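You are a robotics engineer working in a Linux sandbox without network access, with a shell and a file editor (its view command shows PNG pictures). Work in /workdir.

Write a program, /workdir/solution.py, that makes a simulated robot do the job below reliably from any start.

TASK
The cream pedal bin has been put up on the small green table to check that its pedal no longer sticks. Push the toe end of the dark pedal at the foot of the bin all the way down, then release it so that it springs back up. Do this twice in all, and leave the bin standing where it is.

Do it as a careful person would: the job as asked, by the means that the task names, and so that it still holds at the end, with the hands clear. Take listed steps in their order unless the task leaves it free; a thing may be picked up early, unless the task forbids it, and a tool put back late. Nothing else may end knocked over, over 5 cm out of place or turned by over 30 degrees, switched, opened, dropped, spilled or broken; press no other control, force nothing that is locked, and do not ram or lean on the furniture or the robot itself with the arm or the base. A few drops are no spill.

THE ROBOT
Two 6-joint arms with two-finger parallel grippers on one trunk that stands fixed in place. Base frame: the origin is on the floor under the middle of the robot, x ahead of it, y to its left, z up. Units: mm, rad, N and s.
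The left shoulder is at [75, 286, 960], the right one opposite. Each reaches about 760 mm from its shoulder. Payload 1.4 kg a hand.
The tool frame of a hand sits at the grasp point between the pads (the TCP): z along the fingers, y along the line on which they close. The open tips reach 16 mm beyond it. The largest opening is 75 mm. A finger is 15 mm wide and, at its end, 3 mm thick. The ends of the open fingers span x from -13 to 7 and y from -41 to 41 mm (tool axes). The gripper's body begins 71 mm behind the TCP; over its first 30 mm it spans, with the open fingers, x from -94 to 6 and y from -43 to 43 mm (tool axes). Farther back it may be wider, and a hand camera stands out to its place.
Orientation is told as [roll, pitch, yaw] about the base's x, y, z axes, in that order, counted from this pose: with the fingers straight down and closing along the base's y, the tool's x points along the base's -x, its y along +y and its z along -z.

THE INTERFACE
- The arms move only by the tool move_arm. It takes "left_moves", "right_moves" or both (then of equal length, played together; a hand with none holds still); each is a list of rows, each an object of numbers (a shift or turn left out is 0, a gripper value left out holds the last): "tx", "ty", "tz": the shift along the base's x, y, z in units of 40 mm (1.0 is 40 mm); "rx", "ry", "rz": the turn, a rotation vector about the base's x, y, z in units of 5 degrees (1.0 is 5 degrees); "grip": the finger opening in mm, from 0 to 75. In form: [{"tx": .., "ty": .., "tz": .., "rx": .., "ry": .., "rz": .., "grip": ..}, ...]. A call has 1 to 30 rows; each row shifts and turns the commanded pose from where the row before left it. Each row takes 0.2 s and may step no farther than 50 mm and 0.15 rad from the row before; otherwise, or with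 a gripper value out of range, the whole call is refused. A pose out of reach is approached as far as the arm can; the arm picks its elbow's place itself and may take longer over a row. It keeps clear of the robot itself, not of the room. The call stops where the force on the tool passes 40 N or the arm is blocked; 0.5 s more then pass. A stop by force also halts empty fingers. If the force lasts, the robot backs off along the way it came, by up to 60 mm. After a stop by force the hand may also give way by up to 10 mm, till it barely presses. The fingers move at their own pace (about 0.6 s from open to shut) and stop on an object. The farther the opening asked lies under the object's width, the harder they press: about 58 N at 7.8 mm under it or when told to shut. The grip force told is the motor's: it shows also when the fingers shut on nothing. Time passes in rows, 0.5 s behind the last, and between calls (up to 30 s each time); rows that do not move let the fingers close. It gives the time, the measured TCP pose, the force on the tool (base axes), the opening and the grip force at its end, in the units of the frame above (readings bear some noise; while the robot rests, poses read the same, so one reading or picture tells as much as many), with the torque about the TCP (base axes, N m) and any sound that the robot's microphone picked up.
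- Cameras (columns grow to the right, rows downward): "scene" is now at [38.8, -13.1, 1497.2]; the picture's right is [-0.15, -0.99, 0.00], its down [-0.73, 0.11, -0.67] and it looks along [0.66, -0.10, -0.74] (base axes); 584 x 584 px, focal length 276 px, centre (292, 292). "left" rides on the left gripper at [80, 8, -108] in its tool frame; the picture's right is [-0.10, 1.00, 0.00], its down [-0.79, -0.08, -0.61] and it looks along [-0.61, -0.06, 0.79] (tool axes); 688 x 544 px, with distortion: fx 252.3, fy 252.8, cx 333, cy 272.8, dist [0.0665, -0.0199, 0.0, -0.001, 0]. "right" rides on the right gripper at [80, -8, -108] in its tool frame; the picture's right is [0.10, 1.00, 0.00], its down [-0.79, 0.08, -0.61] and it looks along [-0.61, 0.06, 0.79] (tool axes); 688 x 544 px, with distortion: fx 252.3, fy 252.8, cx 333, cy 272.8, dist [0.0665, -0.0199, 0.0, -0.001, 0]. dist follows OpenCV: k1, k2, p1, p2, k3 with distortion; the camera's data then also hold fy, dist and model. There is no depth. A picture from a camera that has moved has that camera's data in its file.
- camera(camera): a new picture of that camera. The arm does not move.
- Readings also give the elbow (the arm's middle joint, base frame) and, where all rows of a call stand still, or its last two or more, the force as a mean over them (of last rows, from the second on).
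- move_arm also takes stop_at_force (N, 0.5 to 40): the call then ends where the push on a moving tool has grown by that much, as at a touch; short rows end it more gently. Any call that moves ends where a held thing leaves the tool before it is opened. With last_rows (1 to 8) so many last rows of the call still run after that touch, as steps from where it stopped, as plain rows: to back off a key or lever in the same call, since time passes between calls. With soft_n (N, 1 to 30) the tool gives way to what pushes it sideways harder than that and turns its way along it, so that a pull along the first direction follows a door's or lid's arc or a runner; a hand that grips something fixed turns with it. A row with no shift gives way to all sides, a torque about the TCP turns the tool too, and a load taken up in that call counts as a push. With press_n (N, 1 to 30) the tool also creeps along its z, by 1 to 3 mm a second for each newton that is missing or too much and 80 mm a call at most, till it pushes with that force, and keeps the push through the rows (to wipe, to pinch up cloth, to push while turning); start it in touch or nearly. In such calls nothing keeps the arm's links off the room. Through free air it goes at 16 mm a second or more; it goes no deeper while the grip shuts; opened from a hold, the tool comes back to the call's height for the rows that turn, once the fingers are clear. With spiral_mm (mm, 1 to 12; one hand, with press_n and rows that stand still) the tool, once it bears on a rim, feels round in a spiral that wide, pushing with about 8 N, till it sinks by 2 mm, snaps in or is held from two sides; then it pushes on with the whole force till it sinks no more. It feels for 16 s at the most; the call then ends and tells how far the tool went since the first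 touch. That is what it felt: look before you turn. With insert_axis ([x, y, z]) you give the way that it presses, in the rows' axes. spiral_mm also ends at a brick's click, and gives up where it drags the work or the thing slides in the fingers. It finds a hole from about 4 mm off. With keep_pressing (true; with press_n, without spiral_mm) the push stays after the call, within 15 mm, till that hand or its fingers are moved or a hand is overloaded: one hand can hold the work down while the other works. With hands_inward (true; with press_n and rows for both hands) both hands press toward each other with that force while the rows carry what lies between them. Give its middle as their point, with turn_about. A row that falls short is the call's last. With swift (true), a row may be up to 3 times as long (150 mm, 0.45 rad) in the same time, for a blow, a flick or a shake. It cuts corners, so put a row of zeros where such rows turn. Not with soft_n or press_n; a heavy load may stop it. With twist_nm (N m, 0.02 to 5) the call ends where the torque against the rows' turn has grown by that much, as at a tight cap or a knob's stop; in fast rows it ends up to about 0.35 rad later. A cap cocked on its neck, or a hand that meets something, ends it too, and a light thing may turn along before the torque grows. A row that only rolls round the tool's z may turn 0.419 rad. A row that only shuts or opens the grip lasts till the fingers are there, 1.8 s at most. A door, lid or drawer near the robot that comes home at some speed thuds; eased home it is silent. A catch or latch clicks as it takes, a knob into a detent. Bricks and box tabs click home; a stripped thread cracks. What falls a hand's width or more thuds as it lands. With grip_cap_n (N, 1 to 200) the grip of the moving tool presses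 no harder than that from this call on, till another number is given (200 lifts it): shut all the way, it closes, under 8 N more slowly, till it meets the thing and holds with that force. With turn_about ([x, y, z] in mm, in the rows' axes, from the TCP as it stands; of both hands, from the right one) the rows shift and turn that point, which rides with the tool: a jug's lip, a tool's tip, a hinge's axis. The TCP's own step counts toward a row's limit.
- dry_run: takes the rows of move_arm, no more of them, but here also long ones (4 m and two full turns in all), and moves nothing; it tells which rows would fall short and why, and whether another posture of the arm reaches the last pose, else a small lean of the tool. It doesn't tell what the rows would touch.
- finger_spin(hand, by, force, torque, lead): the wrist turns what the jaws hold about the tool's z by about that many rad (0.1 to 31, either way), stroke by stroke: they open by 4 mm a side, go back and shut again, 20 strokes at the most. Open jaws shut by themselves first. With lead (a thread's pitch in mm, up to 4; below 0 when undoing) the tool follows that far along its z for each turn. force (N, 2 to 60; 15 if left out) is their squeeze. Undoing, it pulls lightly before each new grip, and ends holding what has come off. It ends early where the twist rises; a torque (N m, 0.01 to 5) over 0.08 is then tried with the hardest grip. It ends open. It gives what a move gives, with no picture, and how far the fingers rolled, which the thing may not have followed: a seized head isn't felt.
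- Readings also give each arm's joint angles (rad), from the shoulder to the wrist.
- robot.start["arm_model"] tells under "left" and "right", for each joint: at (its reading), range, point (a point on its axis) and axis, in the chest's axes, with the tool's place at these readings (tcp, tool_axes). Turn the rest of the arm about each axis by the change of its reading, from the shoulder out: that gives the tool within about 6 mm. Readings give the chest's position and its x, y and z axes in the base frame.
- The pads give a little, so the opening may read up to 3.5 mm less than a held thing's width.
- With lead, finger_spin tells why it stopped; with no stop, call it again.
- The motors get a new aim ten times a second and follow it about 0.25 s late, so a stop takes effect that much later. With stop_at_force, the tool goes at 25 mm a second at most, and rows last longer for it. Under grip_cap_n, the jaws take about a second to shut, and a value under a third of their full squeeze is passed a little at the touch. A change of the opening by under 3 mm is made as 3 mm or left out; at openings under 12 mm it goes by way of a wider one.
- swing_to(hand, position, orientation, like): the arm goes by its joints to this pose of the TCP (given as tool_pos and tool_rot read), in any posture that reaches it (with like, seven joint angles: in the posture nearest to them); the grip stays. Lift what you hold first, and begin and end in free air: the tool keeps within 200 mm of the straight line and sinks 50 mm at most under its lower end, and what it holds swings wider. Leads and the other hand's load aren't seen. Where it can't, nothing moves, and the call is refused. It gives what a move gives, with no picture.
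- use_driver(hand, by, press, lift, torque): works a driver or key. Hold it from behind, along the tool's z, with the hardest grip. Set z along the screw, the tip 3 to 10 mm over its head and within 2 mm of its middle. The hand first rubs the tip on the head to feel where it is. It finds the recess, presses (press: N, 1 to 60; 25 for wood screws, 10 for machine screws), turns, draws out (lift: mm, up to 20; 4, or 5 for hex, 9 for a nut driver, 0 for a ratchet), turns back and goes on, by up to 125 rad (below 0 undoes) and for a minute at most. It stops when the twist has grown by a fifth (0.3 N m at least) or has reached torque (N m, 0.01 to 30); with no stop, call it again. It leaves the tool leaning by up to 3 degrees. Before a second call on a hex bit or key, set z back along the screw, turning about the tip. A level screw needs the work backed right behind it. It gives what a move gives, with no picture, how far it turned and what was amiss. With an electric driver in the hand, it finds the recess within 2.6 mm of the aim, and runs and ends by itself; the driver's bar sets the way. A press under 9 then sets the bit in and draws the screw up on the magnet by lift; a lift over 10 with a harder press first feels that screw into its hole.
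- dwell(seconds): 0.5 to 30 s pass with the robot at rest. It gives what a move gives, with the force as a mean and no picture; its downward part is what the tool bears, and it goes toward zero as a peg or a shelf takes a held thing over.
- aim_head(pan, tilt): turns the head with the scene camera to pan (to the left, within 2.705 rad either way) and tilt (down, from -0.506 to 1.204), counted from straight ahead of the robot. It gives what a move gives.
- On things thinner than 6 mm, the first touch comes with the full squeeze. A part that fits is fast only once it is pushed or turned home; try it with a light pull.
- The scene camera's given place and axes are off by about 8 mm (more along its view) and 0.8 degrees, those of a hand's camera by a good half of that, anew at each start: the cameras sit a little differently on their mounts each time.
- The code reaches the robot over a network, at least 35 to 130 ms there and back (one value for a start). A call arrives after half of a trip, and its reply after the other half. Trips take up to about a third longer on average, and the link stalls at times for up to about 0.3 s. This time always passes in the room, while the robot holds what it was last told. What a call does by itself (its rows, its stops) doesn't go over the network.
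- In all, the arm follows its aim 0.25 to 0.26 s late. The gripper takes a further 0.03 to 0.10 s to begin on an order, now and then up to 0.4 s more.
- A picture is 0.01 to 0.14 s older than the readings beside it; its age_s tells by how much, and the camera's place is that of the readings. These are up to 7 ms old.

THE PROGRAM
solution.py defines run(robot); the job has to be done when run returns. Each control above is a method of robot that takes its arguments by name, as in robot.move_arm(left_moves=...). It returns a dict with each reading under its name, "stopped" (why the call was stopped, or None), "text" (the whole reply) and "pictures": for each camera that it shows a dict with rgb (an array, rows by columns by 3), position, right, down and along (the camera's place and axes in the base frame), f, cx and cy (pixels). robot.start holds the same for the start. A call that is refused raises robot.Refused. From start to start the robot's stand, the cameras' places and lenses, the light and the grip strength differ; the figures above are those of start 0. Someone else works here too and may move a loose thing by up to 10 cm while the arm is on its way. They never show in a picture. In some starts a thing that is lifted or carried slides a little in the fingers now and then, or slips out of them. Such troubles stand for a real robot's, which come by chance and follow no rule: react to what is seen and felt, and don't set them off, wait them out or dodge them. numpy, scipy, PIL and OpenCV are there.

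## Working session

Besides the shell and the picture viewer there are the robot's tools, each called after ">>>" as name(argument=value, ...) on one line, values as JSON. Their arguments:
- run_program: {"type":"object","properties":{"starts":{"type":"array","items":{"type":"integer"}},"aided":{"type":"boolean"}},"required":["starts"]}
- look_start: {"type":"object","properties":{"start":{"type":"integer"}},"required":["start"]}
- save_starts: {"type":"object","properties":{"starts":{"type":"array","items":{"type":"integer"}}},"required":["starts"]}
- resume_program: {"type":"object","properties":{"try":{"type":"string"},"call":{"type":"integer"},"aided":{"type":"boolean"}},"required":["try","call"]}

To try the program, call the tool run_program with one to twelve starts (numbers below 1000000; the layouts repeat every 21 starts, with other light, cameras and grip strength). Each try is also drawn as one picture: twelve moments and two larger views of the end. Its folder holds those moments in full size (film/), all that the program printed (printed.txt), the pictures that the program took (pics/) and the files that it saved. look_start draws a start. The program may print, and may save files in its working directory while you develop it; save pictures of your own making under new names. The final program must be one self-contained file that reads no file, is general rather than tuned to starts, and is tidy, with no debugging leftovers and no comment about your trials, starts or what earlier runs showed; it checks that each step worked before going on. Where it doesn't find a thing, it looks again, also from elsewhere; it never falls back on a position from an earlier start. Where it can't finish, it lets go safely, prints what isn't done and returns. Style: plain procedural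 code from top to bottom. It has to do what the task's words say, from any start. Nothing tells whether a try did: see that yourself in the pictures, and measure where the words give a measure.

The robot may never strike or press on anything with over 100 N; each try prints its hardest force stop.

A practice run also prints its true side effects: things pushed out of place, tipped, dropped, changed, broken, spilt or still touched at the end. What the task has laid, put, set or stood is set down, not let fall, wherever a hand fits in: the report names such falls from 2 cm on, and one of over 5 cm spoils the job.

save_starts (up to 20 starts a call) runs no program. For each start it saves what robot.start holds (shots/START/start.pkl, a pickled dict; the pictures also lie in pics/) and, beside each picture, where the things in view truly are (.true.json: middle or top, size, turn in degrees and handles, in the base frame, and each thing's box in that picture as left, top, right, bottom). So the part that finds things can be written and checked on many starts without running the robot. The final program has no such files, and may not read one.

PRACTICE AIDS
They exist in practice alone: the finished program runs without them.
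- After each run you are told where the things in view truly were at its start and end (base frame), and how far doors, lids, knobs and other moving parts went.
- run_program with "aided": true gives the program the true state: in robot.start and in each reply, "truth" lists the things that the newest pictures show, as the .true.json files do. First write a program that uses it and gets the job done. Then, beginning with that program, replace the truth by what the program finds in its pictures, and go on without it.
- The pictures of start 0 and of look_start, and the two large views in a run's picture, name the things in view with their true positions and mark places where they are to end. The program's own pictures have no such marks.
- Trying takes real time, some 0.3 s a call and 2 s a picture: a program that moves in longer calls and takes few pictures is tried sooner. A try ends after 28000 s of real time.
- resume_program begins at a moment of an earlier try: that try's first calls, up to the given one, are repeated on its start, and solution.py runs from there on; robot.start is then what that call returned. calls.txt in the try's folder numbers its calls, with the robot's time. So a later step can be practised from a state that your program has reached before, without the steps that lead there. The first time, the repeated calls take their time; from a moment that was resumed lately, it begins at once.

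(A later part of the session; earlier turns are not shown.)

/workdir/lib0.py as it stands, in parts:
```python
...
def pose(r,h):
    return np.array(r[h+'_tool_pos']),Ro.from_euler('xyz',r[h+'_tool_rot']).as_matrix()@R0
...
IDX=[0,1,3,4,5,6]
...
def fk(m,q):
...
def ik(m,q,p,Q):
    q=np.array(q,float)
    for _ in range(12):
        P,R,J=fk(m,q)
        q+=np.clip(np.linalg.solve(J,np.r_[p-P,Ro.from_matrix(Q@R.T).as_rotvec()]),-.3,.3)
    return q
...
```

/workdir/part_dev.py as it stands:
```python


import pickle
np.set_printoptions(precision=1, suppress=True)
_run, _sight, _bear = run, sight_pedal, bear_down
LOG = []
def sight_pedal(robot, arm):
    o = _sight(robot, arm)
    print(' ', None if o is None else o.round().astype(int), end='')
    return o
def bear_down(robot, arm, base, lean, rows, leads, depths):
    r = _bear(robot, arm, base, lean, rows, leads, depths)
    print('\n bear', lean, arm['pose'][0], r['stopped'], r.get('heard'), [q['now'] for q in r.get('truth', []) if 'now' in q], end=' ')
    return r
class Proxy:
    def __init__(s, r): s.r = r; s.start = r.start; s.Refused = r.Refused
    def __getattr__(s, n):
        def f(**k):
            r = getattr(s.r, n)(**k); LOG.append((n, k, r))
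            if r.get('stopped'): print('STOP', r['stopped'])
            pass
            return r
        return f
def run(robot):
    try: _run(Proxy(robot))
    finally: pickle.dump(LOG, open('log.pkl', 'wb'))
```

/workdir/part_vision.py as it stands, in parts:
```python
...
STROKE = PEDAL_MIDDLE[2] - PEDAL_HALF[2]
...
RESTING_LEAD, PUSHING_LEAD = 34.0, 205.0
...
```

>>> run_program(starts=[3,4,5,6,7,8,9,10,11,12,13,14], aided=true)

```text
start 3: the program ran to its end; ended at 62 s after 36 calls; force stops 0; side effects: none; picture: runs/014_start3/film.png
truly, at the start (base frame, mm): pedal middle [620.0, -50.0, 839.0], turned to -0.0 degrees (shut 0.0, open 6.0)
truly, at the end (base frame, mm): pedal middle [620.0, -50.0, 839.0], turned to -0.0 degrees (shut 0.0, open 6.0)
truly, parts that move: pedal turns from 0 (shut) to 6 (open) degrees: -0 at the start, -0 to 6.5 on the way, -0 at the end; pedal bin lid turns from 0 (shut) to 94 (open) degrees: -0 at the start, -0 to -0 on the way, -0 at the end
  [-162  -64  115]  [-59  -5  62]  [-6  1 37]  [ 2 -1 20]
 bear 0.25 [616.8 -51.5 852.1] None None [0.0, -0.0]   [3 0 4]
 bear 0.25 [625.1 -47.5 826.1] None click [6.5] 
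 bear 0.45 [626.4 -49.4 825.2] None None [6.5] Pedal pushed down 27 mm of 28, lid open.
  [ 0 -2 41]  [ 2  1 38]  [-1 -1 15]
 bear 0.25 [615.7 -50.2 852.1] None None [0.0, -0.0]   [2 1 3]
 bear 0.25 [626.5 -47.3 825.4] None click [6.5] Pedal pushed down 27 mm of 28, lid open.
Done: the pedal went all the way down and sprang back twice.

start 4: the program ran to its end; ended at 52 s after 38 calls; force stops 1, the hardest at 40 N; side effects: none; picture: runs/014_start4/film.png
truly, at the start (base frame, mm): pedal middle [570.0, 0.0, 839.0], turned to -0.0 degrees (shut 0.0, open 6.0)
truly, at the end (base frame, mm): pedal middle [570.0, 0.0, 839.0], turned to -0.0 degrees (shut 0.0, open 6.0)
truly, parts that move: pedal turns from 0 (shut) to 6 (open) degrees: -0 at the start, -0 to 6.4 on the way, -0 at the end; pedal bin lid turns from 0 (shut) to 94 (open) degrees: -0 at the start, -0 to -0 on the way, -0 at the end
  [-138  -63   89]  [-59  -4  74]  [-4  1 43]  [ 4  3 21]
 bear 0.25 [548.8   6.  875.1] None None [0.0, -0.0]   [ 1 -1 -4]STOP stopped in row 14 (right hand): the force on the tool passed its limit at 40 N (the readings are from after the stop); the commanded pose is now the measured one

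 bear 0.25 [554.7  10.1 854. ] stopped in row 14 (right hand): the force on the tool passed its limit at 40 N (the readings are from after the stop); the commanded pose is now the measured one click [5.6] STOP stopped in row 16 (right hand): the arm was blocked (hand on something outside); the commanded pose is now the measured one

 bear 0.45 [555.   10.4 849.2] stopped in row 16 (right hand): the arm was blocked (hand on something outside); the commanded pose is now the measured one None [6.4] Pedal pushed down 26 mm of 28, lid open.
  [-17  -7  15]  [-6  1 60]  [-5  3 45]  [ 1  6 14]
 bear 0.25 [550.8   5.2 875.4] None None [0.0, -0.0]   [ 1 -2 -4]STOP stopped in row 16 (right hand): the arm was blocked (hand on something outside); the commanded pose is now the measured one

 bear 0.25 [552.8   6.3 848.2] stopped in row 16 (right hand): the arm was blocked (hand on something outside); the commanded pose is now the measured one click [6.4] Pedal pushed down 27 mm of 28, lid open.
Done: the pedal went all the way down and sprang back twice.

start 5: the program ran to its end; ended at 57 s after 35 calls; force stops 0; side effects: none; picture: runs/014_start5/film.png
truly, at the start (base frame, mm): pedal middle [620.0, 0.0, 839.0], turned to -0.0 degrees (shut 0.0, open 6.0)
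truly, at the end (base frame, mm): pedal middle [620.0, 0.0, 839.0], turned to -0.0 degrees (shut 0.0, open 6.0)
truly, parts that move: pedal turns from 0 (shut) to 6 (open) degrees: -0 at the start, -0 to 6.5 on the way, -0 at the end; pedal bin lid turns from 0 (shut) to 94 (open) degrees: -0 at the start, -0 to -0 on the way, -0 at the end
  [-152  -59  111]  [-63   3  66]  [-4  4 41]  [ 3 -1 21]
 bear 0.25 [611.5   6.9 865.2] None None [0.0, -0.0]   [3 0 3]
 bear 0.25 [611.2   6.6 838.2] None click [6.5] Pedal pushed down 27 mm of 28, lid open.
  [-5 -4 42]  [ 3  1 42]  [ 0  0 11]
 bear 0.25 [610.4   8.6 865. ] None None [0.0, -0.0]   [2 1 3]
 bear 0.25 [610.4   9.  837.9] None click [6.5] Pedal pushed down 27 mm of 28, lid open.
Done: the pedal went all the way down and sprang back twice.

start 6: the program ran to its end; ended at 63 s after 41 calls; force stops 0; side effects: none; picture: runs/014_start6/film.png
truly, at the start (base frame, mm): pedal middle [620.0, -50.0, 839.0], turned to -0.0 degrees (shut 0.0, open 6.0)
truly, at the end (base frame, mm): pedal middle [620.0, -50.0, 839.0], turned to -0.0 degrees (shut 0.0, open 6.0)
truly, parts that move: pedal turns from 0 (shut) to 6 (open) degrees: -0 at the start, -0 to 6.5 on the way, -0 at the end; pedal bin lid turns from 0 (shut) to 94 (open) degrees: -0 at the start, -0 to -0 on the way, -0 at the end
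  [-141  -36   96]  [-59  -5  67]  [-5  2 42]  [ 3 -1 21]
 bear 0.25 [600.3 -62.5 859.5] None None [0.0, -0.0]   [-1 -2 -9]
 bear 0.25 [601.  -62.8 830.6] None click [6.5] Pedal pushed down 29 mm of 28, lid open.
  [-9 -5 28]
 bear 0.25 [591.3 -62.7 866.9] None None [-0.0, -0.0]   [-11  -4  -4]  [-1  1 63]  [-4 -1 46]  [ 2  3 35]  [ 0  2 14]
 bear 0.25 [598.7 -63.2 859.7] None None [0.0, -0.0]   [-3 -2 -9]
 bear 0.25 [599.  -62.5 830.6] None click [6.5] Pedal pushed down 29 mm of 28, lid open.
Done: the pedal went all the way down and sprang back twice.

start 7: the program ran to its end; ended at 54 s after 33 calls; force stops 0; side effects: none; picture: runs/014_start7/film.png
truly, at the start (base frame, mm): pedal middle [570.0, 0.0, 839.0], turned to -0.0 degrees (shut 0.0, open 6.0)
truly, at the end (base frame, mm): pedal middle [570.0, 0.0, 839.0], turned to -0.0 degrees (shut 0.0, open 6.0)
truly, parts that move: pedal turns from 0 (shut) to 6 (open) degrees: -0 at the start, -0 to 6.5 on the way, -0 at the end; pedal bin lid turns from 0 (shut) to 94 (open) degrees: -0 at the start, -0 to -0 on the way, -0 at the end
  [-168  -29  110]  [-60 -15  54]  [-5  2 38]  [ 0  1 21]
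 bear 0.25 [565.9 -20.4 837. ] None None [0.0, -0.0]   [ 0 -1 -3]
 bear 0.25 [566.7 -19.7 807.3] None click [6.5] Pedal pushed down 30 mm of 28, lid open.
  [ 0  1 37]  [-2 -1 27]
 bear 0.25 [563.3 -19.5 837.9] None None [0.0, -0.0]   [-2 -1 -3]
 bear 0.25 [569.9 -14.6 808.9] None click [6.5] Pedal pushed down 29 mm of 28, lid open.
Done: the pedal went all the way down and sprang back twice.

start 8: the program ran to its end; ended at 58 s after 39 calls; force stops 2, the hardest at 40 N; side effects: none; picture: runs/014_start8/film.png
truly, at the start (base frame, mm): pedal middle [620.0, 0.0, 839.0], turned to -0.0 degrees (shut 0.0, open 6.0)
truly, at the end (base frame, mm): pedal middle [620.0, 0.0, 839.0], turned to -0.0 degrees (shut 0.0, open 6.0)
truly, parts that move: pedal turns from 0 (shut) to 6 (open) degrees: -0 at the start, -0 to 6.3 on the way, -0 at the end; pedal bin lid turns from 0 (shut) to 94 (open) degrees: -0 at the start, -0 to -0 on the way, -0 at the end
  [-158  -52   99]  [-57  -7  68]  [-3 -2 43]  [ 3  2 19]
 bear 0.25 [603.5  -1.9 862.7] None None [0.0, -0.0]   [0 0 0]STOP stopped in row 15 (right hand): the force on the tool passed its limit at 40 N (the readings are from after the stop); the commanded pose is now the measured one

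 bear 0.25 [608.8   1.  841.4] stopped in row 15 (right hand): the force on the tool passed its limit at 40 N (the readings are from after the stop); the commanded pose is now the measured one click [5.5] STOP stopped in row 17 (right hand): the arm was blocked (hand on something outside); the commanded pose is now the measured one

 bear 0.45 [608.8   0.9 837. ] stopped in row 17 (right hand): the arm was blocked (hand on something outside); the commanded pose is now the measured one None [6.3] Pedal pushed down 26 mm of 28, lid open.
  [-15  -4  23]  [-5  2 61]  [-4  3 40]  [ 1  0 15]
 bear 0.25 [605.5  -2.4 863.7] None None [0.0, -0.0]   [1 0 1]STOP stopped in row 13 (right hand): the force on the tool passed its limit at 40 N (the readings are from after the stop); the commanded pose is now the measured one

 bear 0.25 [610.2  -0.1 839.8] stopped in row 13 (right hand): the force on the tool passed its limit at 40 N (the readings are from after the stop); the commanded pose is now the measured one click [5.9] STOP stopped in row 17 (right hand): the arm was blocked (hand on something outside); the commanded pose is now the measured one

 bear 0.45 [610.6   0.4 837.5] stopped in row 17 (right hand): the arm was blocked (hand on something outside); the commanded pose is now the measured one None [6.3] Pedal pushed down 26 mm of 28, lid open.
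Done: the pedal went all the way down and sprang back twice.

start 9: the program ran to its end; ended at 58 s after 35 calls; force stops 0; side effects: none; picture: runs/014_start9/film.png
truly, at the start (base frame, mm): pedal middle [620.0, -50.0, 839.0], turned to -0.0 degrees (shut 0.0, open 6.0)
truly, at the end (base frame, mm): pedal middle [620.0, -50.0, 839.0], turned to -0.0 degrees (shut 0.0, open 6.0)
truly, parts that move: pedal turns from 0 (shut) to 6 (open) degrees: -0 at the start, -0 to 6.5 on the way, -0 at the end; pedal bin lid turns from 0 (shut) to 94 (open) degrees: -0 at the start, -0 to -0 on the way, -0 at the end
  [-159  -52  117]  [-60   0  68]  [-5  2 40]  [ 2  2 21]
 bear 0.25 [605.4 -57.2 858.2] None None [0.0, -0.0]   [ 0 -1 -2]
 bear 0.25 [605.8 -56.9 829.9] None click [6.5] Pedal pushed down 28 mm of 28, lid open.
  [-6 -2 37]  [ 0  1 34]  [ 2  2 18]
 bear 0.25 [605.  -55.7 857.9] None None [0.0, -0.0]   [ 0  1 -3]
 bear 0.25 [605.7 -55.4 829.6] None click [6.5] Pedal pushed down 28 mm of 28, lid open.
Done: the pedal went all the way down and sprang back twice.

start 10: the program ran to its end; ended at 58 s after 35 calls; force stops 0; side effects: none; picture: runs/014_start10/film.png
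truly, at the start (base frame, mm): pedal middle [570.0, 0.0, 839.0], turned to -0.0 degrees (shut 0.0, open 6.0)
truly, at the end (base frame, mm): pedal middle [570.0, 0.0, 839.0], turned to -0.0 degrees (shut 0.0, open 6.0)
truly, parts that move: pedal turns from 0 (shut) to 6 (open) degrees: -0 at the start, -0 to 6.5 on the way, -0 at the end; pedal bin lid turns from 0 (shut) to 94 (open) degrees: -0 at the start, -0 to -0 on the way, -0 at the end
  [-164  -49  102]  [-56  -6  69]  [-7 -3 38]  [ 1  1 16]
 bear 0.25 [552.8  -8.5 862.9] None None [0.0, -0.0]   [ 0  0 -7]
 bear 0.25 [552.8  -7.9 834.1] None click [6.5] Pedal pushed down 29 mm of 28, lid open.
  [-5 -3 32]  [-1  0 32]  [ 3  4 21]
 bear 0.25 [550.5  -8.3 862.1] None None [0.0, -0.0]   [-2 -1 -7]
 bear 0.25 [551.1  -7.8 833.7] None click [6.5] Pedal pushed down 28 mm of 28, lid open.
Done: the pedal went all the way down and sprang back twice.

start 11: the program ran to its end; ended at 59 s after 35 calls; force stops 0; side effects: none; picture: runs/014_start11/film.png
truly, at the start (base frame, mm): pedal middle [620.0, 0.0, 839.0], turned to -0.0 degrees (shut 0.0, open 6.0)
truly, at the end (base frame, mm): pedal middle [620.0, 0.0, 839.0], turned to -0.0 degrees (shut 0.0, open 6.0)
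truly, parts that move: pedal turns from 0 (shut) to 6 (open) degrees: -0 at the start, -0 to 6.5 on the way, -0 at the end; pedal bin lid turns from 0 (shut) to 94 (open) degrees: -0 at the start, -0 to -0 on the way, -0 at the end
  [-161  -48  135]  [-62  -6  63]  [-3  3 40]  [ 2  2 21]
 bear 0.25 [608.   -7.8 849.7] None None [0.0, -0.0]   [1 1 0]
 bear 0.25 [607.9  -6.5 821.9] None click [6.5] Pedal pushed down 28 mm of 28, lid open.
  [-3 -1 36]  [ 2  2 39]  [-1  1 16]
 bear 0.25 [606.4  -6.5 850. ] None None [0.0, -0.0]   [0 2 0]
 bear 0.25 [607.5  -6.8 821.9] None click [6.5] Pedal pushed down 28 mm of 28, lid open.
Done: the pedal went all the way down and sprang back twice.

start 12: the program ran to its end; ended at 58 s after 35 calls; force stops 0; side effects: none; picture: runs/014_start12/film.png
truly, at the start (base frame, mm): pedal middle [570.0, 0.0, 839.0], turned to -0.0 degrees (shut 0.0, open 6.0)
truly, at the end (base frame, mm): pedal middle [570.0, 0.0, 839.0], turned to -0.0 degrees (shut 0.0, open 6.0)
truly, parts that move: pedal turns from 0 (shut) to 6 (open) degrees: -0 at the start, -0 to 6.5 on the way, -0 at the end; pedal bin lid turns from 0 (shut) to 94 (open) degrees: -0 at the start, -0 to -0 on the way, -0 at the end
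  [-152  -36  105]  [-57  -9  64]  [-6  0 40]  [ 2  2 20]
 bear 0.25 [557.5  -7.3 854.2] None None [0.0, -0.0]   [ 1  2 -2]
 bear 0.25 [558.1  -6.9 826.2] None click [6.5] Pedal pushed down 28 mm of 28, lid open.
  [-4 -2 38]  [ 2  3 38]  [-1  1 14]
 bear 0.25 [554.4  -7.7 854.3] None None [0.0, -0.0]   [-1  0 -2]
 bear 0.25 [555.3  -8.2 826.1] None click [6.5] Pedal pushed down 28 mm of 28, lid open.
Done: the pedal went all the way down and sprang back twice.

start 13: the program ran to its end; ended at 57 s after 35 calls; force stops 0; side effects: none; picture: runs/014_start13/film.png
truly, at the start (base frame, mm): pedal middle [620.0, 0.0, 839.0], turned to -0.0 degrees (shut 0.0, open 6.0)
truly, at the end (base frame, mm): pedal middle [620.0, 0.0, 839.0], turned to -0.0 degrees (shut 0.0, open 6.0)
truly, parts that move: pedal turns from 0 (shut) to 6 (open) degrees: -0 at the start, -0 to 6.5 on the way, -0 at the end; pedal bin lid turns from 0 (shut) to 94 (open) degrees: -0 at the start, -0 to -0 on the way, -0 at the end
  [-157  -54  133]  [-59  -6  67]  [-5  0 38]  [ 0  1 17]
 bear 0.25 [611.2  -1.8 854.6] None None [0.0, -0.0]   [2 2 5]
 bear 0.25 [611.6  -1.9 826.8] None click [6.5] Pedal pushed down 28 mm of 28, lid open.
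  [-3 -2 43]  [ 3  2 42]  [ 0  1 12]
 bear 0.25 [609.9  -0.6 854.4] None None [0.0, -0.0]   [2 2 5]
 bear 0.25 [610.5  -0.6 827.3] None click [6.5] Pedal pushed down 27 mm of 28, lid open.
Done: the pedal went all the way down and sprang back twice.

start 14: the program ran to its end; ended at 57 s after 35 calls; force stops 0; side effects: none; picture: runs/014_start14/film.png
truly, at the start (base frame, mm): pedal middle [570.0, 0.0, 839.0], turned to -0.0 degrees (shut 0.0, open 6.0); pedal bin middle [720.0, 0.0, 972.0], turned -90.0 degrees
truly, at the end (base frame, mm): pedal middle [570.0, 0.0, 839.0], turned to -0.0 degrees (shut 0.0, open 6.0)
truly, parts that move: pedal turns from 0 (shut) to 6 (open) degrees: -0 at the start, -0 to 6.5 on the way, -0 at the end; pedal bin lid turns from 0 (shut) to 94 (open) degrees: -0 at the start, -0 to -0 on the way, -0 at the end
  [-161  -62  111]  [-58  -6  71]  [-4  1 41]  [ 3  4 18]
 bear 0.25 [551.    2.9 865.6] None None [0.0, -0.0]   [1 1 0]
 bear 0.25 [551.1   3.3 837.5] None click [6.5] Pedal pushed down 28 mm of 28, lid open.
  [-8 -6 39]  [ 1  1 34]  [ 3  3 19]
 bear 0.25 [551.2   4.  865.2] None None [0.0, -0.0]   [1 1 0]
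 bear 0.25 [551.8   3.5 837.5] None click [6.5] Pedal pushed down 28 mm of 28, lid open.
Done: the pedal went all the way down and sprang back twice.
```

```bash
cd /workdir && cat runs/011_start4/printed.txt | cut -c1-200; cat > lg.py <<'E'
import pickle,sys,numpy as np
L=pickle.load(open(sys.argv[1]+'/log.pkl','rb'))
h=sys.argv[2] if len(sys.argv)>2 else 'right'
for n,k,r in L:
    if n=='move_arm' and h+'_moves' in k:
        R=k[h+'_moves'];d=40*np.array([[q.get(a,0) for a in('tx','ty','tz')] for q in R])
        print(r['time'],len(R),d.sum(0).round(),r[h+'_tool_pos'],r[h+'_tool_rot'],'F',r[h+'_contact_force'],r.get(h+'_mean force'),'T',r[h+'_wrist_torque'],(r['stopped'] or '')[:70],r.get('heard'))
E
python3 lg.py runs/014_start4; python3 lg.py runs/014_start8;  python3 lg.py runs/014_start5
```

```text
far 7.6 [458.7, -42.4, 938.9] [-0.74, -0.004, 1.908] F [-4.1, -3.1, 0.8] T [0.04, -0.07, -0.11] None [-0.0, [720.0, 0.0, 972.0], -0.0] []
near 9.4 [555.3, -4.5, 885.7] [-0.746, -0.004, 1.915] F [-9.4, -6.8, -0.2] T [0.06, -0.07, -0.09] None [-0.0, [720.0, 0.0, 972.0], -0.0] []
touch 10.9 [564.1, 2.5, 875.4] [-0.804, -0.01, 1.91] F [-2.4, -0.5, 7.4] T [-0.05, 0.15, -0.03] None [0.0, [720.0, 0.0, 972.0], -0.0] []
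cyc7 16.0 [562.5, 1.9, 874.7] [-0.794, -0.002, 1.911] F [-3.5, -1.3, 7.8] T [-0.09, 0.07, -0.06] None [0.0, [720.0, 0.0, 972.0], -0.0] []
    None
cyc10 21.0 [563.2, 2.2, 874.5] [-0.796, 0.0, 1.915] F [-8.4, -4.6, 8.2] T [-0.01, 0.13, 0.05] None [0.0, [720.0, 0.0, 972.0], -0.0] []
    None
cyc13 26.1 [562.9, 2.2, 870.2] [-0.794, 0.002, 1.915] F [-6.6, -3.4, 7.9] T [-0.08, 0.11, 0.06] None [1.1, [720.0, 0.0, 972.0], 11.6] []
    None
cyc16 31.1 [563.7, 2.2, 862.6] [-0.777, -0.002, 1.922] F [-5.3, -0.9, 6.3] T [0.0, 0.04, 0.05] None [3.2, [720.0, 0.0, 972.0], 33.1] []
    thud
cyc19 36.1 [564.1, 1.8, 850.5] [-0.768, -0.009, 1.931] F [-3.2, -2.3, 1.8] T [0.08, -0.04, -0.01] None [6.4, [720.0, 0.0, 972.0]] []
    click
cyc22 41.2 [563.0, 2.7, 850.6] [-0.77, -0.012, 1.934] F [-1.3, -1.7, 1.1] T [0.04, -0.07, 0.07] None [6.5, [720.0, 0.0, 972.0]] []
    None
cyc25 46.2 [562.5, 2.7, 850.2] [-0.77, -0.011, 1.934] F [-0.8, -1.0, 2.2] T [0.03, -0.03, 0.01] None [6.5, [720.0, 0.0, 972.0]] []
    None
cyc28 51.3 [563.0, 1.5, 850.4] [-0.763, -0.003, 1.93] F [4.2, 2.5, 0.1] T [0.01, -0.05, 0.07] None [6.5, [720.0, 0.0, 972.0]] []
    None
up 54.5 [555.1, -4.7, 884.0] [-0.716, 0.005, 1.924] F [1.2, 1.1, -1.6] T [0.04, -0.02, 0.0] None [-0.0, [720.0, 0.0, 972.0], -0.0] []
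3.1 5 [ -19. -153.   -6.] [281.4, -300.7, 999.6] [0.003, 0.009, -0.002] F [2.5, 0.7, -1.0] None T [-0.01, -0.01, -0.05]  None
10.7 17 [129. 248. -39.] [410.6, -54.1, 966.2] [-0.747, -0.002, 1.909] F [-1.4, -1.6, 1.1] None T [-0.02, 0.01, -0.06]  None
12.8 7 [ 83.  56. -11.] [490.2, 3.6, 953.1] [-0.749, -0.002, 1.916] F [-3.7, -4.2, -0.8] None T [0.07, -0.05, -0.05]  None
14.5 5 [ 56.   5. -29.] [545.8, 8.7, 925.0] [-0.747, -0.002, 1.915] F [-5.0, -3.8, -0.4] None T [0.04, -0.06, -0.05]  None
15.6 2 [  6.  -1. -28.] [553.1, 10.1, 901.9] [-0.752, -0.002, 1.915] F [0.1, 0.2, 1.9] None T [-0.08, 0.04, -0.07]  None
18.4 11 [-17. -12. -52.] [548.8, 6.0, 875.1] [-0.736, -0.007, 1.925] F [-4.2, -1.1, 5.8] [-4.13, -2.04, 5.74] T [-0.06, 0.05, -0.04]  None
21.8 28 [ -3.   1. -23.] [554.7, 10.1, 854.0] [-0.786, 0.0, 1.925] F [1.4, 1.4, 2.5] None T [0.02, -0.13, 0.0] stopped in row 14 (right hand): the force on the tool passed its limit click
25.5 28 [-12.  -7. -38.] [555.0, 10.4, 849.2] [-0.771, 0.01, 1.934] F [-5.1, -2.6, 4.7] None T [-0.11, 0.01, -0.07] stopped in row 16 (right hand): the arm was blocked (hand on something None
28.9 14 [-14.  -4.  81.] [533.3, 2.1, 898.6] [-0.658, -0.007, 1.937] F [-0.6, -0.4, -2.5] None T [0.01, -0.11, 0.0]  thud
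30.1 2 [10.  8. 25.] [544.9, 11.4, 940.7] [-0.691, -0.019, 1.937] F [-8.4, -7.9, -0.8] None T [-0.01, -0.08, -0.01]  None
31.1 2 [  2.  -1. -19.] [546.4, 12.5, 926.2] [-0.689, -0.021, 1.937] F [-0.4, -0.8, 2.1] None T [-0.05, 0.0, -0.03]  None
32.4 3 [  6.  -3. -30.] [552.2, 12.7, 895.1] [-0.688, -0.024, 1.937] F [-4.2, -1.7, 1.9] None T [-0.01, 0.03, -0.08]  None
35.3 11 [-14. -14. -45.] [550.8, 5.2, 875.4] [-0.676, -0.026, 1.941] F [-3.4, -2.3, 5.3] [-3.51, -1.68, 5.36] T [-0.03, 0.05, -0.02]  None
39.1 28 [-10.   1. -43.] [552.8, 6.3, 848.2] [-0.665, -0.009, 1.944] F [-4.3, -4.6, 3.0] None T [-0.05, 0.02, -0.03] stopped in row 16 (right hand): the arm was blocked (hand on something click
42.5 14 [-9. -1. 82.] [535.9, 3.6, 901.5] [-0.658, -0.023, 1.937] F [-0.8, -2.9, -2.2] None T [0.1, -0.02, 0.09]  thud
44.8 8 [-135.  -58.   31.] [401.0, -51.7, 939.0] [-0.66, -0.025, 1.937] F [5.5, 4.4, 0.3] None T [0.04, 0.06, 0.07]  None
48.7 17 [-129. -248.   39.] [269.9, -300.5, 977.6] [0.056, -0.021, 0.002] F [-0.9, -0.1, -1.3] None T [-0.06, -0.03, 0.06]  None
3.4 6 [  23. -208.   -6.] [282.2, -299.4, 1000.1] [-0.011, -0.002, 0.0] F [0.7, 1.8, 0.3] None T [-0.08, 0.07, -0.06]  None
11.1 17 [165. 252. -48.] [447.2, -51.1, 958.2] [-0.745, -0.004, 1.906] F [1.1, 0.8, 3.8] None T [-0.08, 0.11, -0.03]  None
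13.5 8 [105.  39. -25.] [547.7, -8.8, 930.9] [-0.745, -0.003, 1.913] F [-7.8, -5.3, -0.5] None T [0.02, -0.04, -0.1]  None
15.1 4 [ 53.   6. -26.] [601.8, -2.9, 907.1] [-0.745, -0.003, 1.913] F [-11.0, -8.7, -0.4] None T [0.03, -0.12, -0.05]  None
16.3 2 [  3.   2. -28.] [607.5, -0.2, 884.7] [-0.751, -0.006, 1.913] F [-3.6, -1.9, 2.7] None T [-0.04, 0.08, -0.08]  None
19.3 11 [-16.  -9. -51.] [603.5, -1.9, 862.7] [-0.742, -0.003, 1.916] F [-5.7, -3.3, 5.3] [-7.22, -4.05, 5.88] T [0.04, 0.0, -0.01]  None
23.0 28 [ -2.  -0. -18.] [608.8, 1.0, 841.4] [-0.786, 0.002, 1.913] F [-1.5, 0.2, 0.5] None T [-0.01, -0.1, -0.04] stopped in row 15 (right hand): the force on the tool passed its limit click
26.9 28 [-13.  -7. -37.] [608.8, 0.9, 837.0] [-0.773, 0.019, 1.918] F [-10.1, -4.9, 6.6] None T [-0.01, -0.18, -0.01] stopped in row 17 (right hand): the arm was blocked (hand on something None
30.5 14 [-10.  -2.  81.] [591.2, -5.7, 890.2] [-0.66, -0.003, 1.934] F [3.4, 1.3, -2.2] None T [0.0, -0.1, -0.01]  thud
31.8 2 [10.  4. 17.] [601.8, 1.3, 925.3] [-0.689, -0.012, 1.934] F [-9.2, -7.2, -1.7] None T [0.01, -0.14, 0.0]  None
33.0 2 [  0.  -2. -21.] [602.6, 1.5, 904.7] [-0.686, -0.012, 1.934] F [2.0, 1.9, 2.3] None T [-0.09, 0.09, -0.07]  None
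34.2 2 [  4.  -3. -25.] [607.1, -1.6, 879.6] [-0.689, -0.019, 1.93] F [-0.4, 1.3, 2.0] None T [-0.03, 0.02, -0.06]  None
37.2 11 [-15.  -7. -46.] [605.5, -2.4, 863.7] [-0.689, -0.019, 1.93] F [-0.1, 0.5, 6.8] [-1.17, 0.24, 6.3] T [0.0, 0.08, 0.05]  None
40.5 28 [ -8.  -1. -37.] [610.2, -0.1, 839.8] [-0.695, -0.01, 1.932] F [-1.7, -0.5, 2.0] None T [0.01, -0.06, -0.05] stopped in row 13 (right hand): the force on the tool passed its limit click
44.5 28 [-13.  -7. -35.] [610.6, 0.4, 837.5] [-0.686, 0.003, 1.939] F [-9.9, -6.2, 1.7] None T [0.02, -0.11, -0.04] stopped in row 17 (right hand): the arm was blocked (hand on something None
48.0 14 [-10.  -2.  81.] [593.4, -4.0, 885.3] [-0.656, -0.011, 1.934] F [0.7, -0.5, -2.4] None T [0.07, -0.01, 0.05]  thud
50.6 9 [-155.  -46.   34.] [441.4, -47.6, 930.9] [-0.663, -0.011, 1.936] F [5.1, 5.2, 0.8] None T [0.0, 0.02, 0.03]  None
54.6 17 [-165. -252.   48.] [273.9, -300.5, 977.6] [0.051, -0.016, 0.007] F [0.1, 1.4, -1.2] None T [-0.09, -0.03, -0.05]  None
3.8 7 [  20. -215.   -6.] [279.1, -300.5, 1000.5] [-0.005, 0.005, 0.0] F [3.9, 1.3, 1.7] None T [-0.05, -0.03, -0.06]  None
11.7 17 [176. 255. -36.] [456.5, -47.3, 970.5] [-0.745, -0.002, 1.911] F [3.0, 2.3, 1.8] None T [-0.12, 0.02, -0.04]  None
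14.0 8 [ 94.  56. -39.] [547.0, 11.7, 928.9] [-0.747, -0.002, 1.918] F [-6.5, -5.2, -1.1] None T [0.05, -0.1, -0.03]  None
15.7 5 [ 59.   0. -25.] [605.5, 11.8, 906.0] [-0.749, -0.002, 1.918] F [-7.7, -6.2, -1.0] None T [0.02, -0.1, -0.06]  None
16.9 2 [  5.  -6. -26.] [612.2, 6.1, 885.7] [-0.751, -0.001, 1.916] F [0.4, 0.9, 2.8] None T [-0.05, 0.06, -0.06]  None
19.8 11 [-16.  -7. -53.] [611.5, 6.9, 865.2] [-0.758, 0.0, 1.92] F [-3.6, -1.9, 5.8] [-3.89, -1.12, 6.99] T [0.05, 0.0, 0.01]  None
26.1 28 [ -0.  -0. -15.] [611.2, 6.6, 838.2] [-0.772, 0.011, 1.92] F [-6.8, -6.1, 3.5] None T [-0.03, -0.14, 0.01]  click
30.6 19 [  8.  12. 113.] [604.1, 6.2, 908.3] [-0.714, 0.009, 1.918] F [5.1, 3.1, -1.3] None T [-0.03, 0.03, 0.03]  thud
31.8 2 [  5.   3. -27.] [611.5, 11.2, 907.3] [-0.754, -0.003, 1.919] F [-0.7, -0.8, 1.4] None T [-0.06, -0.03, 0.02]  None
32.9 2 [ -2.  -4. -27.] [608.4, 7.8, 875.8] [-0.743, 0.0, 1.916] F [1.7, 0.9, 2.2] None T [-0.11, 0.03, -0.03]  None
35.8 11 [-13.  -7. -42.] [610.4, 8.6, 865.0] [-0.757, 0.002, 1.916] F [-6.6, -3.9, 6.9] [-0.83, 0.11, 6.56] T [-0.01, -0.03, -0.06]  None
42.1 28 [  0.  -2. -17.] [610.4, 9.0, 837.9] [-0.777, 0.014, 1.916] F [-3.6, -3.1, 2.7] None T [-0.01, -0.13, 0.04]  click
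46.6 19 [  9.  12. 113.] [604.1, 8.3, 910.5] [-0.716, 0.007, 1.92] F [9.7, 7.5, -0.6] None T [-0.05, 0.04, -0.07]  thud
49.0 9 [-149.  -57.   44.] [457.9, -46.9, 959.1] [-0.721, 0.002, 1.925] F [4.6, 3.7, 1.3] None T [-0.02, 0.09, 0.06]  None
53.0 17 [-176. -255.   36.] [281.8, -303.0, 997.4] [-0.003, 0.003, 0.005] F [1.7, 1.2, 0.6] None T [-0.1, 0.02, 0.01]  None
```

```bash
cd /workdir && cat > sim.py <<'E'
import pickle,glob,sys
from lib0 import *
from scipy.optimize import least_squares
np.set_printoptions(precision=1,suppress=True,linewidth=220)
def tip(m,q):
    P,R,J=fk(m,q);return P+R@[-3,0,16]
def force(m,qc,q0,T):
    def f(x):
        q,F=x[:6],x[6:];P,R,J=fk(m,q)
        return np.r_[K*(qc-q)-J.T@np.r_[F,np.cross(R@[-3,0,16],F)]/1000,(tip(m,q)-T)/10]
    x=least_squares(f,np.r_[q0,0,0,-20]).x;return x[6:],qc-x[:6],np.linalg.norm(fk(m,qc)[0]-fk(m,x[:6])[0])
for run in sys.argv[1:]:
    L=pickle.load(open(run+'/log.pkl','rb'));s=pickle.load(open('shots/%s/start.pkl'%run.split('start')[1],'rb'));m=s['arm_model']['right']
    cmd=pose(s,'right');prev=s
    for n,k,r in L:
        if n!='move_arm' or 'right_moves' not in k:continue
        C=[]
        for q in k['right_moves']:
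            cmd=(cmd[0]+40*np.array([q['tx'],q['ty'],q['tz']]),Ro.from_rotvec(np.radians(5)*np.array([q['rx'],q['ry'],q['rz']])).as_matrix()@cmd[1]);C.append(cmd)
        if len(C)==28:
            q0=np.array(prev['right_joint angles'])[IDX];q1=np.array(r['right_joint angles'])[IDX]
            off=fk(m,q0)[0]-pose(prev,'right')[0]
            qc=ik(m,q0,C[18][0]+off,C[18][1]);T0=tip(m,q0);T1=tip(m,q1)
            F,dq,o=force(m,qc,q1,T1);F2,_,o2=force(m,qc,q1,np.r_[T0[:2],T1[2]])
            print(run[-7:],'modelerr',off,'tipmove',T1-T0,'F',F,round(np.linalg.norm(F)),'dq',(dq*100).round(),'off',round(o),'noslide',F2,(r['stopped'] or '')[11:50])
        if r['stopped']:cmd=pose(r,'right')
        prev=r
E
python3 sim.py runs/014_start{3,4,5,6,7,8,9,10,11,12,13,14}
```

```text
_start3 modelerr [0.2 0.2 0.2] tipmove [  8.4   3.8 -26.4] F [  0.1  -0.4 -19.8] 20 dq [-0. 15. 10. 35. -7.  6.] off 207 noslide [  5.5   0.9 -23.5] 
_start3 modelerr [-0.1 -0.3 -0.6] tipmove [ 1.9 -1.6 -0.4] F [ 10.5   3.2 -25.8] 28 dq [ -1.  18.   9.  26. -12.   5.] off 201 noslide [ 11.4   3.3 -26.4] 
_start3 modelerr [-0.1  0.2 -0.5] tipmove [ 10.9   3.2 -25.4] F [ -1.4  -0.7 -18.8] 19 dq [-0. 15. 10. 36. -7.  6.] off 209 noslide [  5.8   0.9 -23.7] 
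_start4 modelerr [-0.1  0.1  0.2] tipmove [  6.2   4.4 -20.7] F [  7.9   2.7 -27.9] 29 dq [ -1.  19.  10.  30. -15.   6.] off 210 noslide [ 11.1   3.6 -30.4] row 14 (right hand): the force on the t
_start4 modelerr [-0.4  0.3  0.1] tipmove [ 0.6 -0.8 -5.4] F [ 17.3   6.3 -32.9] 38 dq [ -3.  21.   9.  21. -20.   4.] off 202 noslide [ 17.4   6.3 -33. ] row 16 (right hand): the arm was blocke
_start4 modelerr [-0.4  0.4  0.1] tipmove [  2.3   1.2 -27. ] F [  8.2   2.8 -28.7] 30 dq [ -1.  19.  10.  26. -14.   5.] off 202 noslide [  9.1   3.  -29.5] row 16 (right hand): the arm was blocke
_start5 modelerr [-0.1  0.3  0.1] tipmove [ -0.3  -0.2 -27. ] F [  6.7   1.5 -23.9] 25 dq [ -2.  17.  10.  26. -12.   5.] off 201 noslide [  6.6   1.5 -23.8] 
_start5 modelerr [-0.4  0.2 -0.7] tipmove [  0.5   0.5 -26.2] F [  6.5   1.4 -23.8] 25 dq [ -2.  17.  10.  27. -12.   5.] off 202 noslide [  6.8   1.5 -24. ] 
_start6 modelerr [-0.1 -0.5 -0.6] tipmove [  1.4  -0.2 -28.3] F [  5.5   2.  -24.9] 26 dq [ -0.  17.  10.  29. -12.   5.] off 200 noslide [  6.2   2.1 -25.4] 
_start6 modelerr [-0.1  0.4  0.3] tipmove [  0.5   0.4 -29.3] F [  5.6   1.9 -24.9] 26 dq [ -0.  17.  10.  29. -12.   5.] off 199 noslide [  5.8   2.  -25.1] 
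_start7 modelerr [-0.5  0.5 -0. ] tipmove [  1.7  -0.  -29.3] F [  1.8  -0.7 -22.4] 23 dq [ -1.  16.  10.  33. -10.   6.] off 200 noslide [  2.8  -0.6 -23.1] 
_start7 modelerr [ 0.4 -0.3  0.1] tipmove [  6.4   5.5 -28.6] F [ -0.8  -1.7 -20.7] 21 dq [-1. 15. 10. 36. -8.  6.] off 205 noslide [  3.1  -0.5 -23.9] 
_start8 modelerr [ 0.2 -0.2  0. ] tipmove [  6.    3.  -20.8] F [  5.6   1.9 -24.2] 25 dq [ -1.  18.  10.  29. -13.   5.] off 210 noslide [  8.7   2.7 -26.4] row 15 (right hand): the force on the t
_start8 modelerr [ 0.4 -0.2  0. ] tipmove [-0.5 -0.8 -4.9] F [ 14.    4.7 -28.4] 32 dq [ -2.  19.   9.  21. -16.   4.] off 202 noslide [ 13.7   4.6 -28.2] row 17 (right hand): the arm was blocke
_start8 modelerr [-0.1 -0.1 -0.3] tipmove [  5.    2.3 -23.9] F [  5.6   1.9 -24.6] 25 dq [ -1.  18.  10.  27. -12.   5.] off 207 noslide [  7.7   2.5 -26.3] row 13 (right hand): the force on the t
_start8 modelerr [ 0.1 -0.1 -0.2] tipmove [ 0.1  0.8 -2.1] F [ 14.3   4.8 -30. ] 34 dq [ -2.  21.  10.  17. -15.   3.] off 202 noslide [ 14.4   4.8 -30.1] row 17 (right hand): the arm was blocke
_start9 modelerr [ 0.1 -0.   0.6] tipmove [  0.1   0.5 -29.3] F [  5.6   2.1 -24.3] 25 dq [ -0.  17.   9.  29. -12.   5.] off 199 noslide [  5.7   2.2 -24.4] 
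_start9 modelerr [ 0.1  0.3 -0.1] tipmove [  0.5  -0.4 -28.8] F [  5.4   2.2 -24.3] 25 dq [ -0.  17.   9.  29. -12.   5.] off 200 noslide [  5.7   2.2 -24.4] 
start10 modelerr [-0.1  0.1 -0.2] tipmove [  0.2   1.1 -28.4] F [  6.7   1.7 -27.2] 28 dq [ -1.  18.  10.  29. -14.   5.] off 200 noslide [  6.9   1.8 -27.4] 
start10 modelerr [0.1 0.5 0.5] tipmove [  0.5  -0.3 -29.2] F [  6.2   1.7 -26.8] 28 dq [ -1.  18.  10.  29. -14.   5.] off 200 noslide [  6.5   1.7 -26.9] 
start11 modelerr [-0.2  0.4  0.2] tipmove [  0.2   0.6 -28.4] F [  4.4   2.3 -23.1] 24 dq [ -0.  17.   9.  28. -13.   5.] off 201 noslide [  4.5   2.4 -23.2] 
start11 modelerr [0.2 0.5 0.8] tipmove [  1.1  -1.2 -29.4] F [  3.8   2.3 -22.7] 23 dq [  0.  16.   9.  28. -13.   5.] off 200 noslide [  4.2   2.3 -23. ] 
start12 modelerr [ 0.5 -0.3  0.5] tipmove [  0.2   0.5 -28.6] F [  5.4   2.  -25.7] 26 dq [ -1.  17.  10.  30. -14.   5.] off 200 noslide [  5.5   2.  -25.8] 
start12 modelerr [ 0.2 -0.3 -0.1] tipmove [  0.7  -0.3 -28.3] F [  5.4   2.  -26. ] 27 dq [ -1.  17.  10.  30. -14.   5.] off 201 noslide [  5.8   2.  -26.2] 
start13 modelerr [ 0.  -0.1  0.4] tipmove [ -0.1   0.5 -28.3] F [  4.7   2.5 -23.2] 24 dq [ -0.  17.   9.  27. -14.   5.] off 201 noslide [  4.7   2.5 -23.2] 
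start13 modelerr [-0.2  0.3 -0.3] tipmove [  1.   -0.5 -26.5] F [  4.8   2.6 -23.4] 24 dq [ -0.  17.  10.  28. -14.   5.] off 202 noslide [  5.2   2.7 -23.7] 
start14 modelerr [-0.  -0.1 -0.3] tipmove [ -0.    0.8 -27.1] F [  7.8   3.6 -28.1] 29 dq [ -1.  18.  10.  27. -18.   5.] off 202 noslide [  7.8   3.7 -28.2] 
start14 modelerr [-0.1 -0.4  0.1] tipmove [  0.6  -0.  -27.4] F [  7.4   3.6 -27.7] 29 dq [ -1.  18.  10.  28. -17.   5.] off 202 noslide [  7.7   3.6 -27.9] 
```

```bash
cd /workdir && cat > part_exp.py <<'E'

def sight_pedal(robot, arm): return _sight(robot, arm)
def bear_down(robot, arm, *a, **k): return _bear(robot, arm, *a, **k)
STROKES_WANTED = 1
def push_pedal(robot, arm):
    top = arm["pose"][0][2]; travel = 0
    for lead in (100, 120, 140, 160, 180, 200, 220):
        left = max(0.0, STROKE - travel)
        share = np.clip((lead - 80) / 80, 0, 1)
        d = left * share
        reply = _bear(robot, arm, arm["pose"], 0.25, [0, 4, 15, 21, 27], [RESTING_LEAD, 80, lead, lead, RESTING_LEAD], [0, 0, d, d, d * 0.5])
        travel = top - arm["pose"][0][2]
        print(lead, '%.0f' % travel, [q['now'] for q in reply['truth'] if q['name'] == 'pedal'], (reply['stopped'] or '')[11:55], reply.get('heard') or '', end=' | ')
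    return travel, True
E
sed -i "s/            if r.get('stopped'): print('STOP', r\['stopped'\])/            pass/" part_dev.py
cat part_vision.py part_job.py part_dev.py part_exp.py > solution.py && python3 -c "import solution"
```

```text
(no output)
```

>>> run_program(starts=[4,8,3,5,15,16,17,18,19,20,21,23], aided=true)

```text
start 4: the program ran to its end; ended at 75 s after 30 calls; force stops 0; side effects: none; picture: runs/015_start4/film.png
truly, at the start (base frame, mm): pedal middle [570.0, 0.0, 839.0], turned to -0.0 degrees (shut 0.0, open 6.0)
truly, at the end (base frame, mm): pedal middle [570.0, 0.0, 839.0], turned to -0.0 degrees (shut 0.0, open 6.0)
truly, parts that move: pedal turns from 0 (shut) to 6 (open) degrees: -0 at the start, -0 to 6.5 on the way, -0 at the end; pedal bin lid turns from 0 (shut) to 94 (open) degrees: -0 at the start, -0 to 30.4 on the way, -0 at the end
100 0 [0.0]   | 120 12 [2.9]   | 140 27 [6.5]  click | 160 28 [6.5]   | 180 28 [6.5]   | 200 28 [6.5]   | 220 28 [6.5]   | Pedal pushed down 28 mm of 28, lid open.
Done: the pedal went all the way down and sprang back twice.

start 8: the program ran to its end; ended at 78 s after 30 calls; force stops 0; side effects: none; picture: runs/015_start8/film.png
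truly, at the start (base frame, mm): pedal middle [620.0, 0.0, 839.0], turned to -0.0 degrees (shut 0.0, open 6.0)
truly, at the end (base frame, mm): pedal middle [620.0, 0.0, 839.0], turned to -0.0 degrees (shut 0.0, open 6.0)
truly, parts that move: pedal turns from 0 (shut) to 6 (open) degrees: -0 at the start, -0 to 6.5 on the way, -0 at the end; pedal bin lid turns from 0 (shut) to 94 (open) degrees: -0 at the start, -0 to 3 on the way, -0 at the end
100 -0 [0.0]   | 120 1 [0.3]   | 140 27 [6.5]  thud, click | 160 28 [6.5]   | 180 28 [6.5]   | 200 28 [6.5]   | 220 28 [6.5]   | Pedal pushed down 28 mm of 28, lid open.
Done: the pedal went all the way down and sprang back twice.

start 3: the program ran to its end; ended at 77 s after 30 calls; force stops 0; side effects: none; picture: runs/015_start3/film.png
truly, at the start (base frame, mm): pedal middle [620.0, -50.0, 839.0], turned to -0.0 degrees (shut 0.0, open 6.0)
truly, at the end (base frame, mm): pedal middle [620.0, -50.0, 839.0], turned to -0.0 degrees (shut 0.0, open 6.0)
truly, parts that move: pedal turns from 0 (shut) to 6 (open) degrees: -0 at the start, -0 to 6.5 on the way, -0 at the end; pedal bin lid turns from 0 (shut) to 94 (open) degrees: -0 at the start, -0 to 4.9 on the way, -0 at the end
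100 -0 [0.0]   | 120 -0 [0.0]  thud | 140 2 [0.5]   | 160 25 [6.2]  thud, click | 180 27 [6.5]   | 200 27 [6.5]   | 220 28 [6.5]   | Pedal pushed down 28 mm of 28, lid open.
Done: the pedal went all the way down and sprang back twice.

start 5: the program ran to its end; ended at 78 s after 30 calls; force stops 0; side effects: none; picture: runs/015_start5/film.png
truly, at the start (base frame, mm): pedal middle [620.0, 0.0, 839.0], turned to -0.0 degrees (shut 0.0, open 6.0)
truly, at the end (base frame, mm): pedal middle [620.0, 0.0, 839.0], turned to -0.0 degrees (shut 0.0, open 6.0)
truly, parts that move: pedal turns from 0 (shut) to 6 (open) degrees: -0 at the start, -0 to 6.5 on the way, -0 at the end; pedal bin lid turns from 0 (shut) to 94 (open) degrees: -0 at the start, -0 to -0 on the way, -0 at the end
100 -0 [0.0]   | 120 -0 [0.0]  thud | 140 24 [6.0]  click | 160 28 [6.5]   | 180 28 [6.5]   | 200 28 [6.5]   | 220 28 [6.5]   | Pedal pushed down 28 mm of 28, lid open.
Done: the pedal went all the way down and sprang back twice.

start 15: the program ran to its end; ended at 76 s after 30 calls; force stops 0; side effects: none; picture: runs/015_start15/film.png
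truly, at the start (base frame, mm): pedal middle [620.0, 0.0, 839.0], turned to -0.0 degrees (shut 0.0, open 6.0)
truly, at the end (base frame, mm): pedal middle [620.0, 0.0, 839.0], turned to -0.0 degrees (shut 0.0, open 6.0)
truly, parts that move: pedal turns from 0 (shut) to 6 (open) degrees: -0 at the start, -0 to 6.5 on the way, -0 at the end; pedal bin lid turns from 0 (shut) to 94 (open) degrees: -0 at the start, -0 to -0 on the way, -0 at the end
100 -0 [0.0]   | 120 0 [0.0]  thud | 140 26 [6.4]  click | 160 28 [6.5]   | 180 28 [6.5]   | 200 28 [6.5]   | 220 28 [6.5]   | Pedal pushed down 28 mm of 28, lid open.
Done: the pedal went all the way down and sprang back twice.

start 16: the program ran to its end; ended at 79 s after 30 calls; force stops 0; side effects: none; picture: runs/015_start16/film.png
truly, at the start (base frame, mm): pedal middle [570.0, 0.0, 839.0], turned to -0.0 degrees (shut 0.0, open 6.0)
truly, at the end (base frame, mm): pedal middle [570.0, 0.0, 839.0], turned to -0.0 degrees (shut 0.0, open 6.0)
truly, parts that move: pedal turns from 0 (shut) to 6 (open) degrees: -0 at the start, -0 to 6.5 on the way, -0 at the end; pedal bin lid turns from 0 (shut) to 94 (open) degrees: -0 at the start, -0 to 13.4 on the way, -0 at the end
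100 -0 [0.0]   | 120 5 [1.3]   | 140 27 [6.5]  click | 160 28 [6.5]   | 180 28 [6.5]   | 200 28 [6.5]   | 220 28 [6.5]   | Pedal pushed down 28 mm of 28, lid open.
Done: the pedal went all the way down and sprang back twice.

start 17: the program ran to its end; ended at 78 s after 30 calls; force stops 0; side effects: none; picture: runs/015_start17/film.png
truly, at the start (base frame, mm): pedal middle [620.0, 0.0, 839.0], turned to -0.0 degrees (shut 0.0, open 6.0)
truly, at the end (base frame, mm): pedal middle [620.0, 0.0, 839.0], turned to -0.0 degrees (shut 0.0, open 6.0)
truly, parts that move: pedal turns from 0 (shut) to 6 (open) degrees: -0 at the start, -0 to 6.5 on the way, -0 at the end; pedal bin lid turns from 0 (shut) to 94 (open) degrees: -0 at the start, -0 to -0 on the way, -0 at the end
100 0 [0.0]   | 120 0 [0.0]  thud | 140 1 [0.0]  thud | 160 18 [4.2]  click | 180 28 [6.5]  click | 200 27 [6.5]   | 220 27 [6.5]   | Pedal pushed down 27 mm of 28, lid open.
Done: the pedal went all the way down and sprang back twice.

start 18: the program ran to its end; ended at 78 s after 30 calls; force stops 0; side effects: none; picture: runs/015_start18/film.png
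truly, at the start (base frame, mm): pedal middle [620.0, 0.0, 839.0], turned to -0.0 degrees (shut 0.0, open 6.0)
truly, at the end (base frame, mm): pedal middle [620.0, 0.0, 839.0], turned to -0.0 degrees (shut 0.0, open 6.0)
truly, parts that move: pedal turns from 0 (shut) to 6 (open) degrees: -0 at the start, -0 to 6.5 on the way, -0 at the end; pedal bin lid turns from 0 (shut) to 94 (open) degrees: -0 at the start, -0 to 0.6 on the way, -0 at the end
100 0 [0.0]   | 120 0 [0.1]   | 140 1 [0.0]  thud, thud | 160 19 [4.2]  click | 180 28 [6.5]   | 200 29 [6.5]   | 220 30 [6.5]   | Pedal pushed down 30 mm of 28, lid open.
Done: the pedal went all the way down and sprang back twice.

start 19: the program ran to its end; ended at 77 s after 30 calls; force stops 0; side effects: none; picture: runs/015_start19/film.png
truly, at the start (base frame, mm): pedal middle [620.0, 0.0, 839.0], turned to -0.0 degrees (shut 0.0, open 6.0)
truly, at the end (base frame, mm): pedal middle [620.0, 0.0, 839.0], turned to -0.0 degrees (shut 0.0, open 6.0)
truly, parts that move: pedal turns from 0 (shut) to 6 (open) degrees: -0 at the start, -0 to 6.5 on the way, -0 at the end; pedal bin lid turns from 0 (shut) to 94 (open) degrees: -0 at the start, -0 to 6.7 on the way, -0 at the end
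100 -0 [0.0]   | 120 3 [0.6]   | 140 28 [6.5]  thud, click | 160 29 [6.5]   | 180 29 [6.5]   | 200 29 [6.5]   | 220 29 [6.5]   | Pedal pushed down 29 mm of 28, lid open.
Done: the pedal went all the way down and sprang back twice.

start 20: the program ran to its end; ended at 77 s after 30 calls; force stops 0; side effects: none; picture: runs/015_start20/film.png
truly, at the start (base frame, mm): pedal middle [620.0, 0.0, 839.0], turned to -0.0 degrees (shut 0.0, open 6.0)
truly, at the end (base frame, mm): pedal middle [620.0, 0.0, 839.0], turned to -0.0 degrees (shut 0.0, open 6.0)
truly, parts that move: pedal turns from 0 (shut) to 6 (open) degrees: -0 at the start, -0 to 6.5 on the way, -0 at the end; pedal bin lid turns from 0 (shut) to 94 (open) degrees: -0 at the start, -0 to -0 on the way, -0 at the end
100 -0 [0.0]   | 120 0 [0.0]  thud | 140 23 [5.8]  click | 160 27 [6.5]   | 180 28 [6.5]   | 200 28 [6.5]   | 220 28 [6.5]   | Pedal pushed down 28 mm of 28, lid open.
Done: the pedal went all the way down and sprang back twice.

start 21: the program ran to its end; ended at 78 s after 30 calls; force stops 0; side effects: none; picture: runs/015_start21/film.png
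truly, at the start (base frame, mm): pedal middle [620.0, -50.0, 839.0], turned to -0.0 degrees (shut 0.0, open 6.0)
truly, at the end (base frame, mm): pedal middle [620.0, -50.0, 839.0], turned to -0.0 degrees (shut 0.0, open 6.0)
truly, parts that move: pedal turns from 0 (shut) to 6 (open) degrees: -0 at the start, -0 to 6.5 on the way, -0 at the end; pedal bin lid turns from 0 (shut) to 94 (open) degrees: -0 at the start, -0 to 11.4 on the way, -0 at the end
100 0 [0.0]   | 120 2 [0.4]   | 140 5 [1.1]  thud | 160 23 [5.4]  thud, click | 180 28 [6.5]   | 200 28 [6.5]   | 220 28 [6.5]   | Pedal pushed down 28 mm of 28, lid open.
Done: the pedal went all the way down and sprang back twice.

start 23: the program ran to its end; ended at 77 s after 30 calls; force stops 0; side effects: none; picture: runs/015_start23/film.png
truly, at the start (base frame, mm): pedal middle [620.0, 0.0, 839.0], turned to -0.0 degrees (shut 0.0, open 6.0)
truly, at the end (base frame, mm): pedal middle [620.0, 0.0, 839.0], turned to -0.0 degrees (shut 0.0, open 6.0)
truly, parts that move: pedal turns from 0 (shut) to 6 (open) degrees: -0 at the start, -0 to 6.5 on the way, -0 at the end; pedal bin lid turns from 0 (shut) to 94 (open) degrees: -0 at the start, -0 to -0 on the way, -0 at the end
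100 0 [0.0]   | 120 1 [0.0]   | 140 2 [0.0]  thud | 160 19 [4.2]  click | 180 28 [6.5]  click | 200 28 [6.5]   | 220 28 [6.5]   | Pedal pushed down 28 mm of 28, lid open.
Done: the pedal went all the way down and sprang back twice.
```

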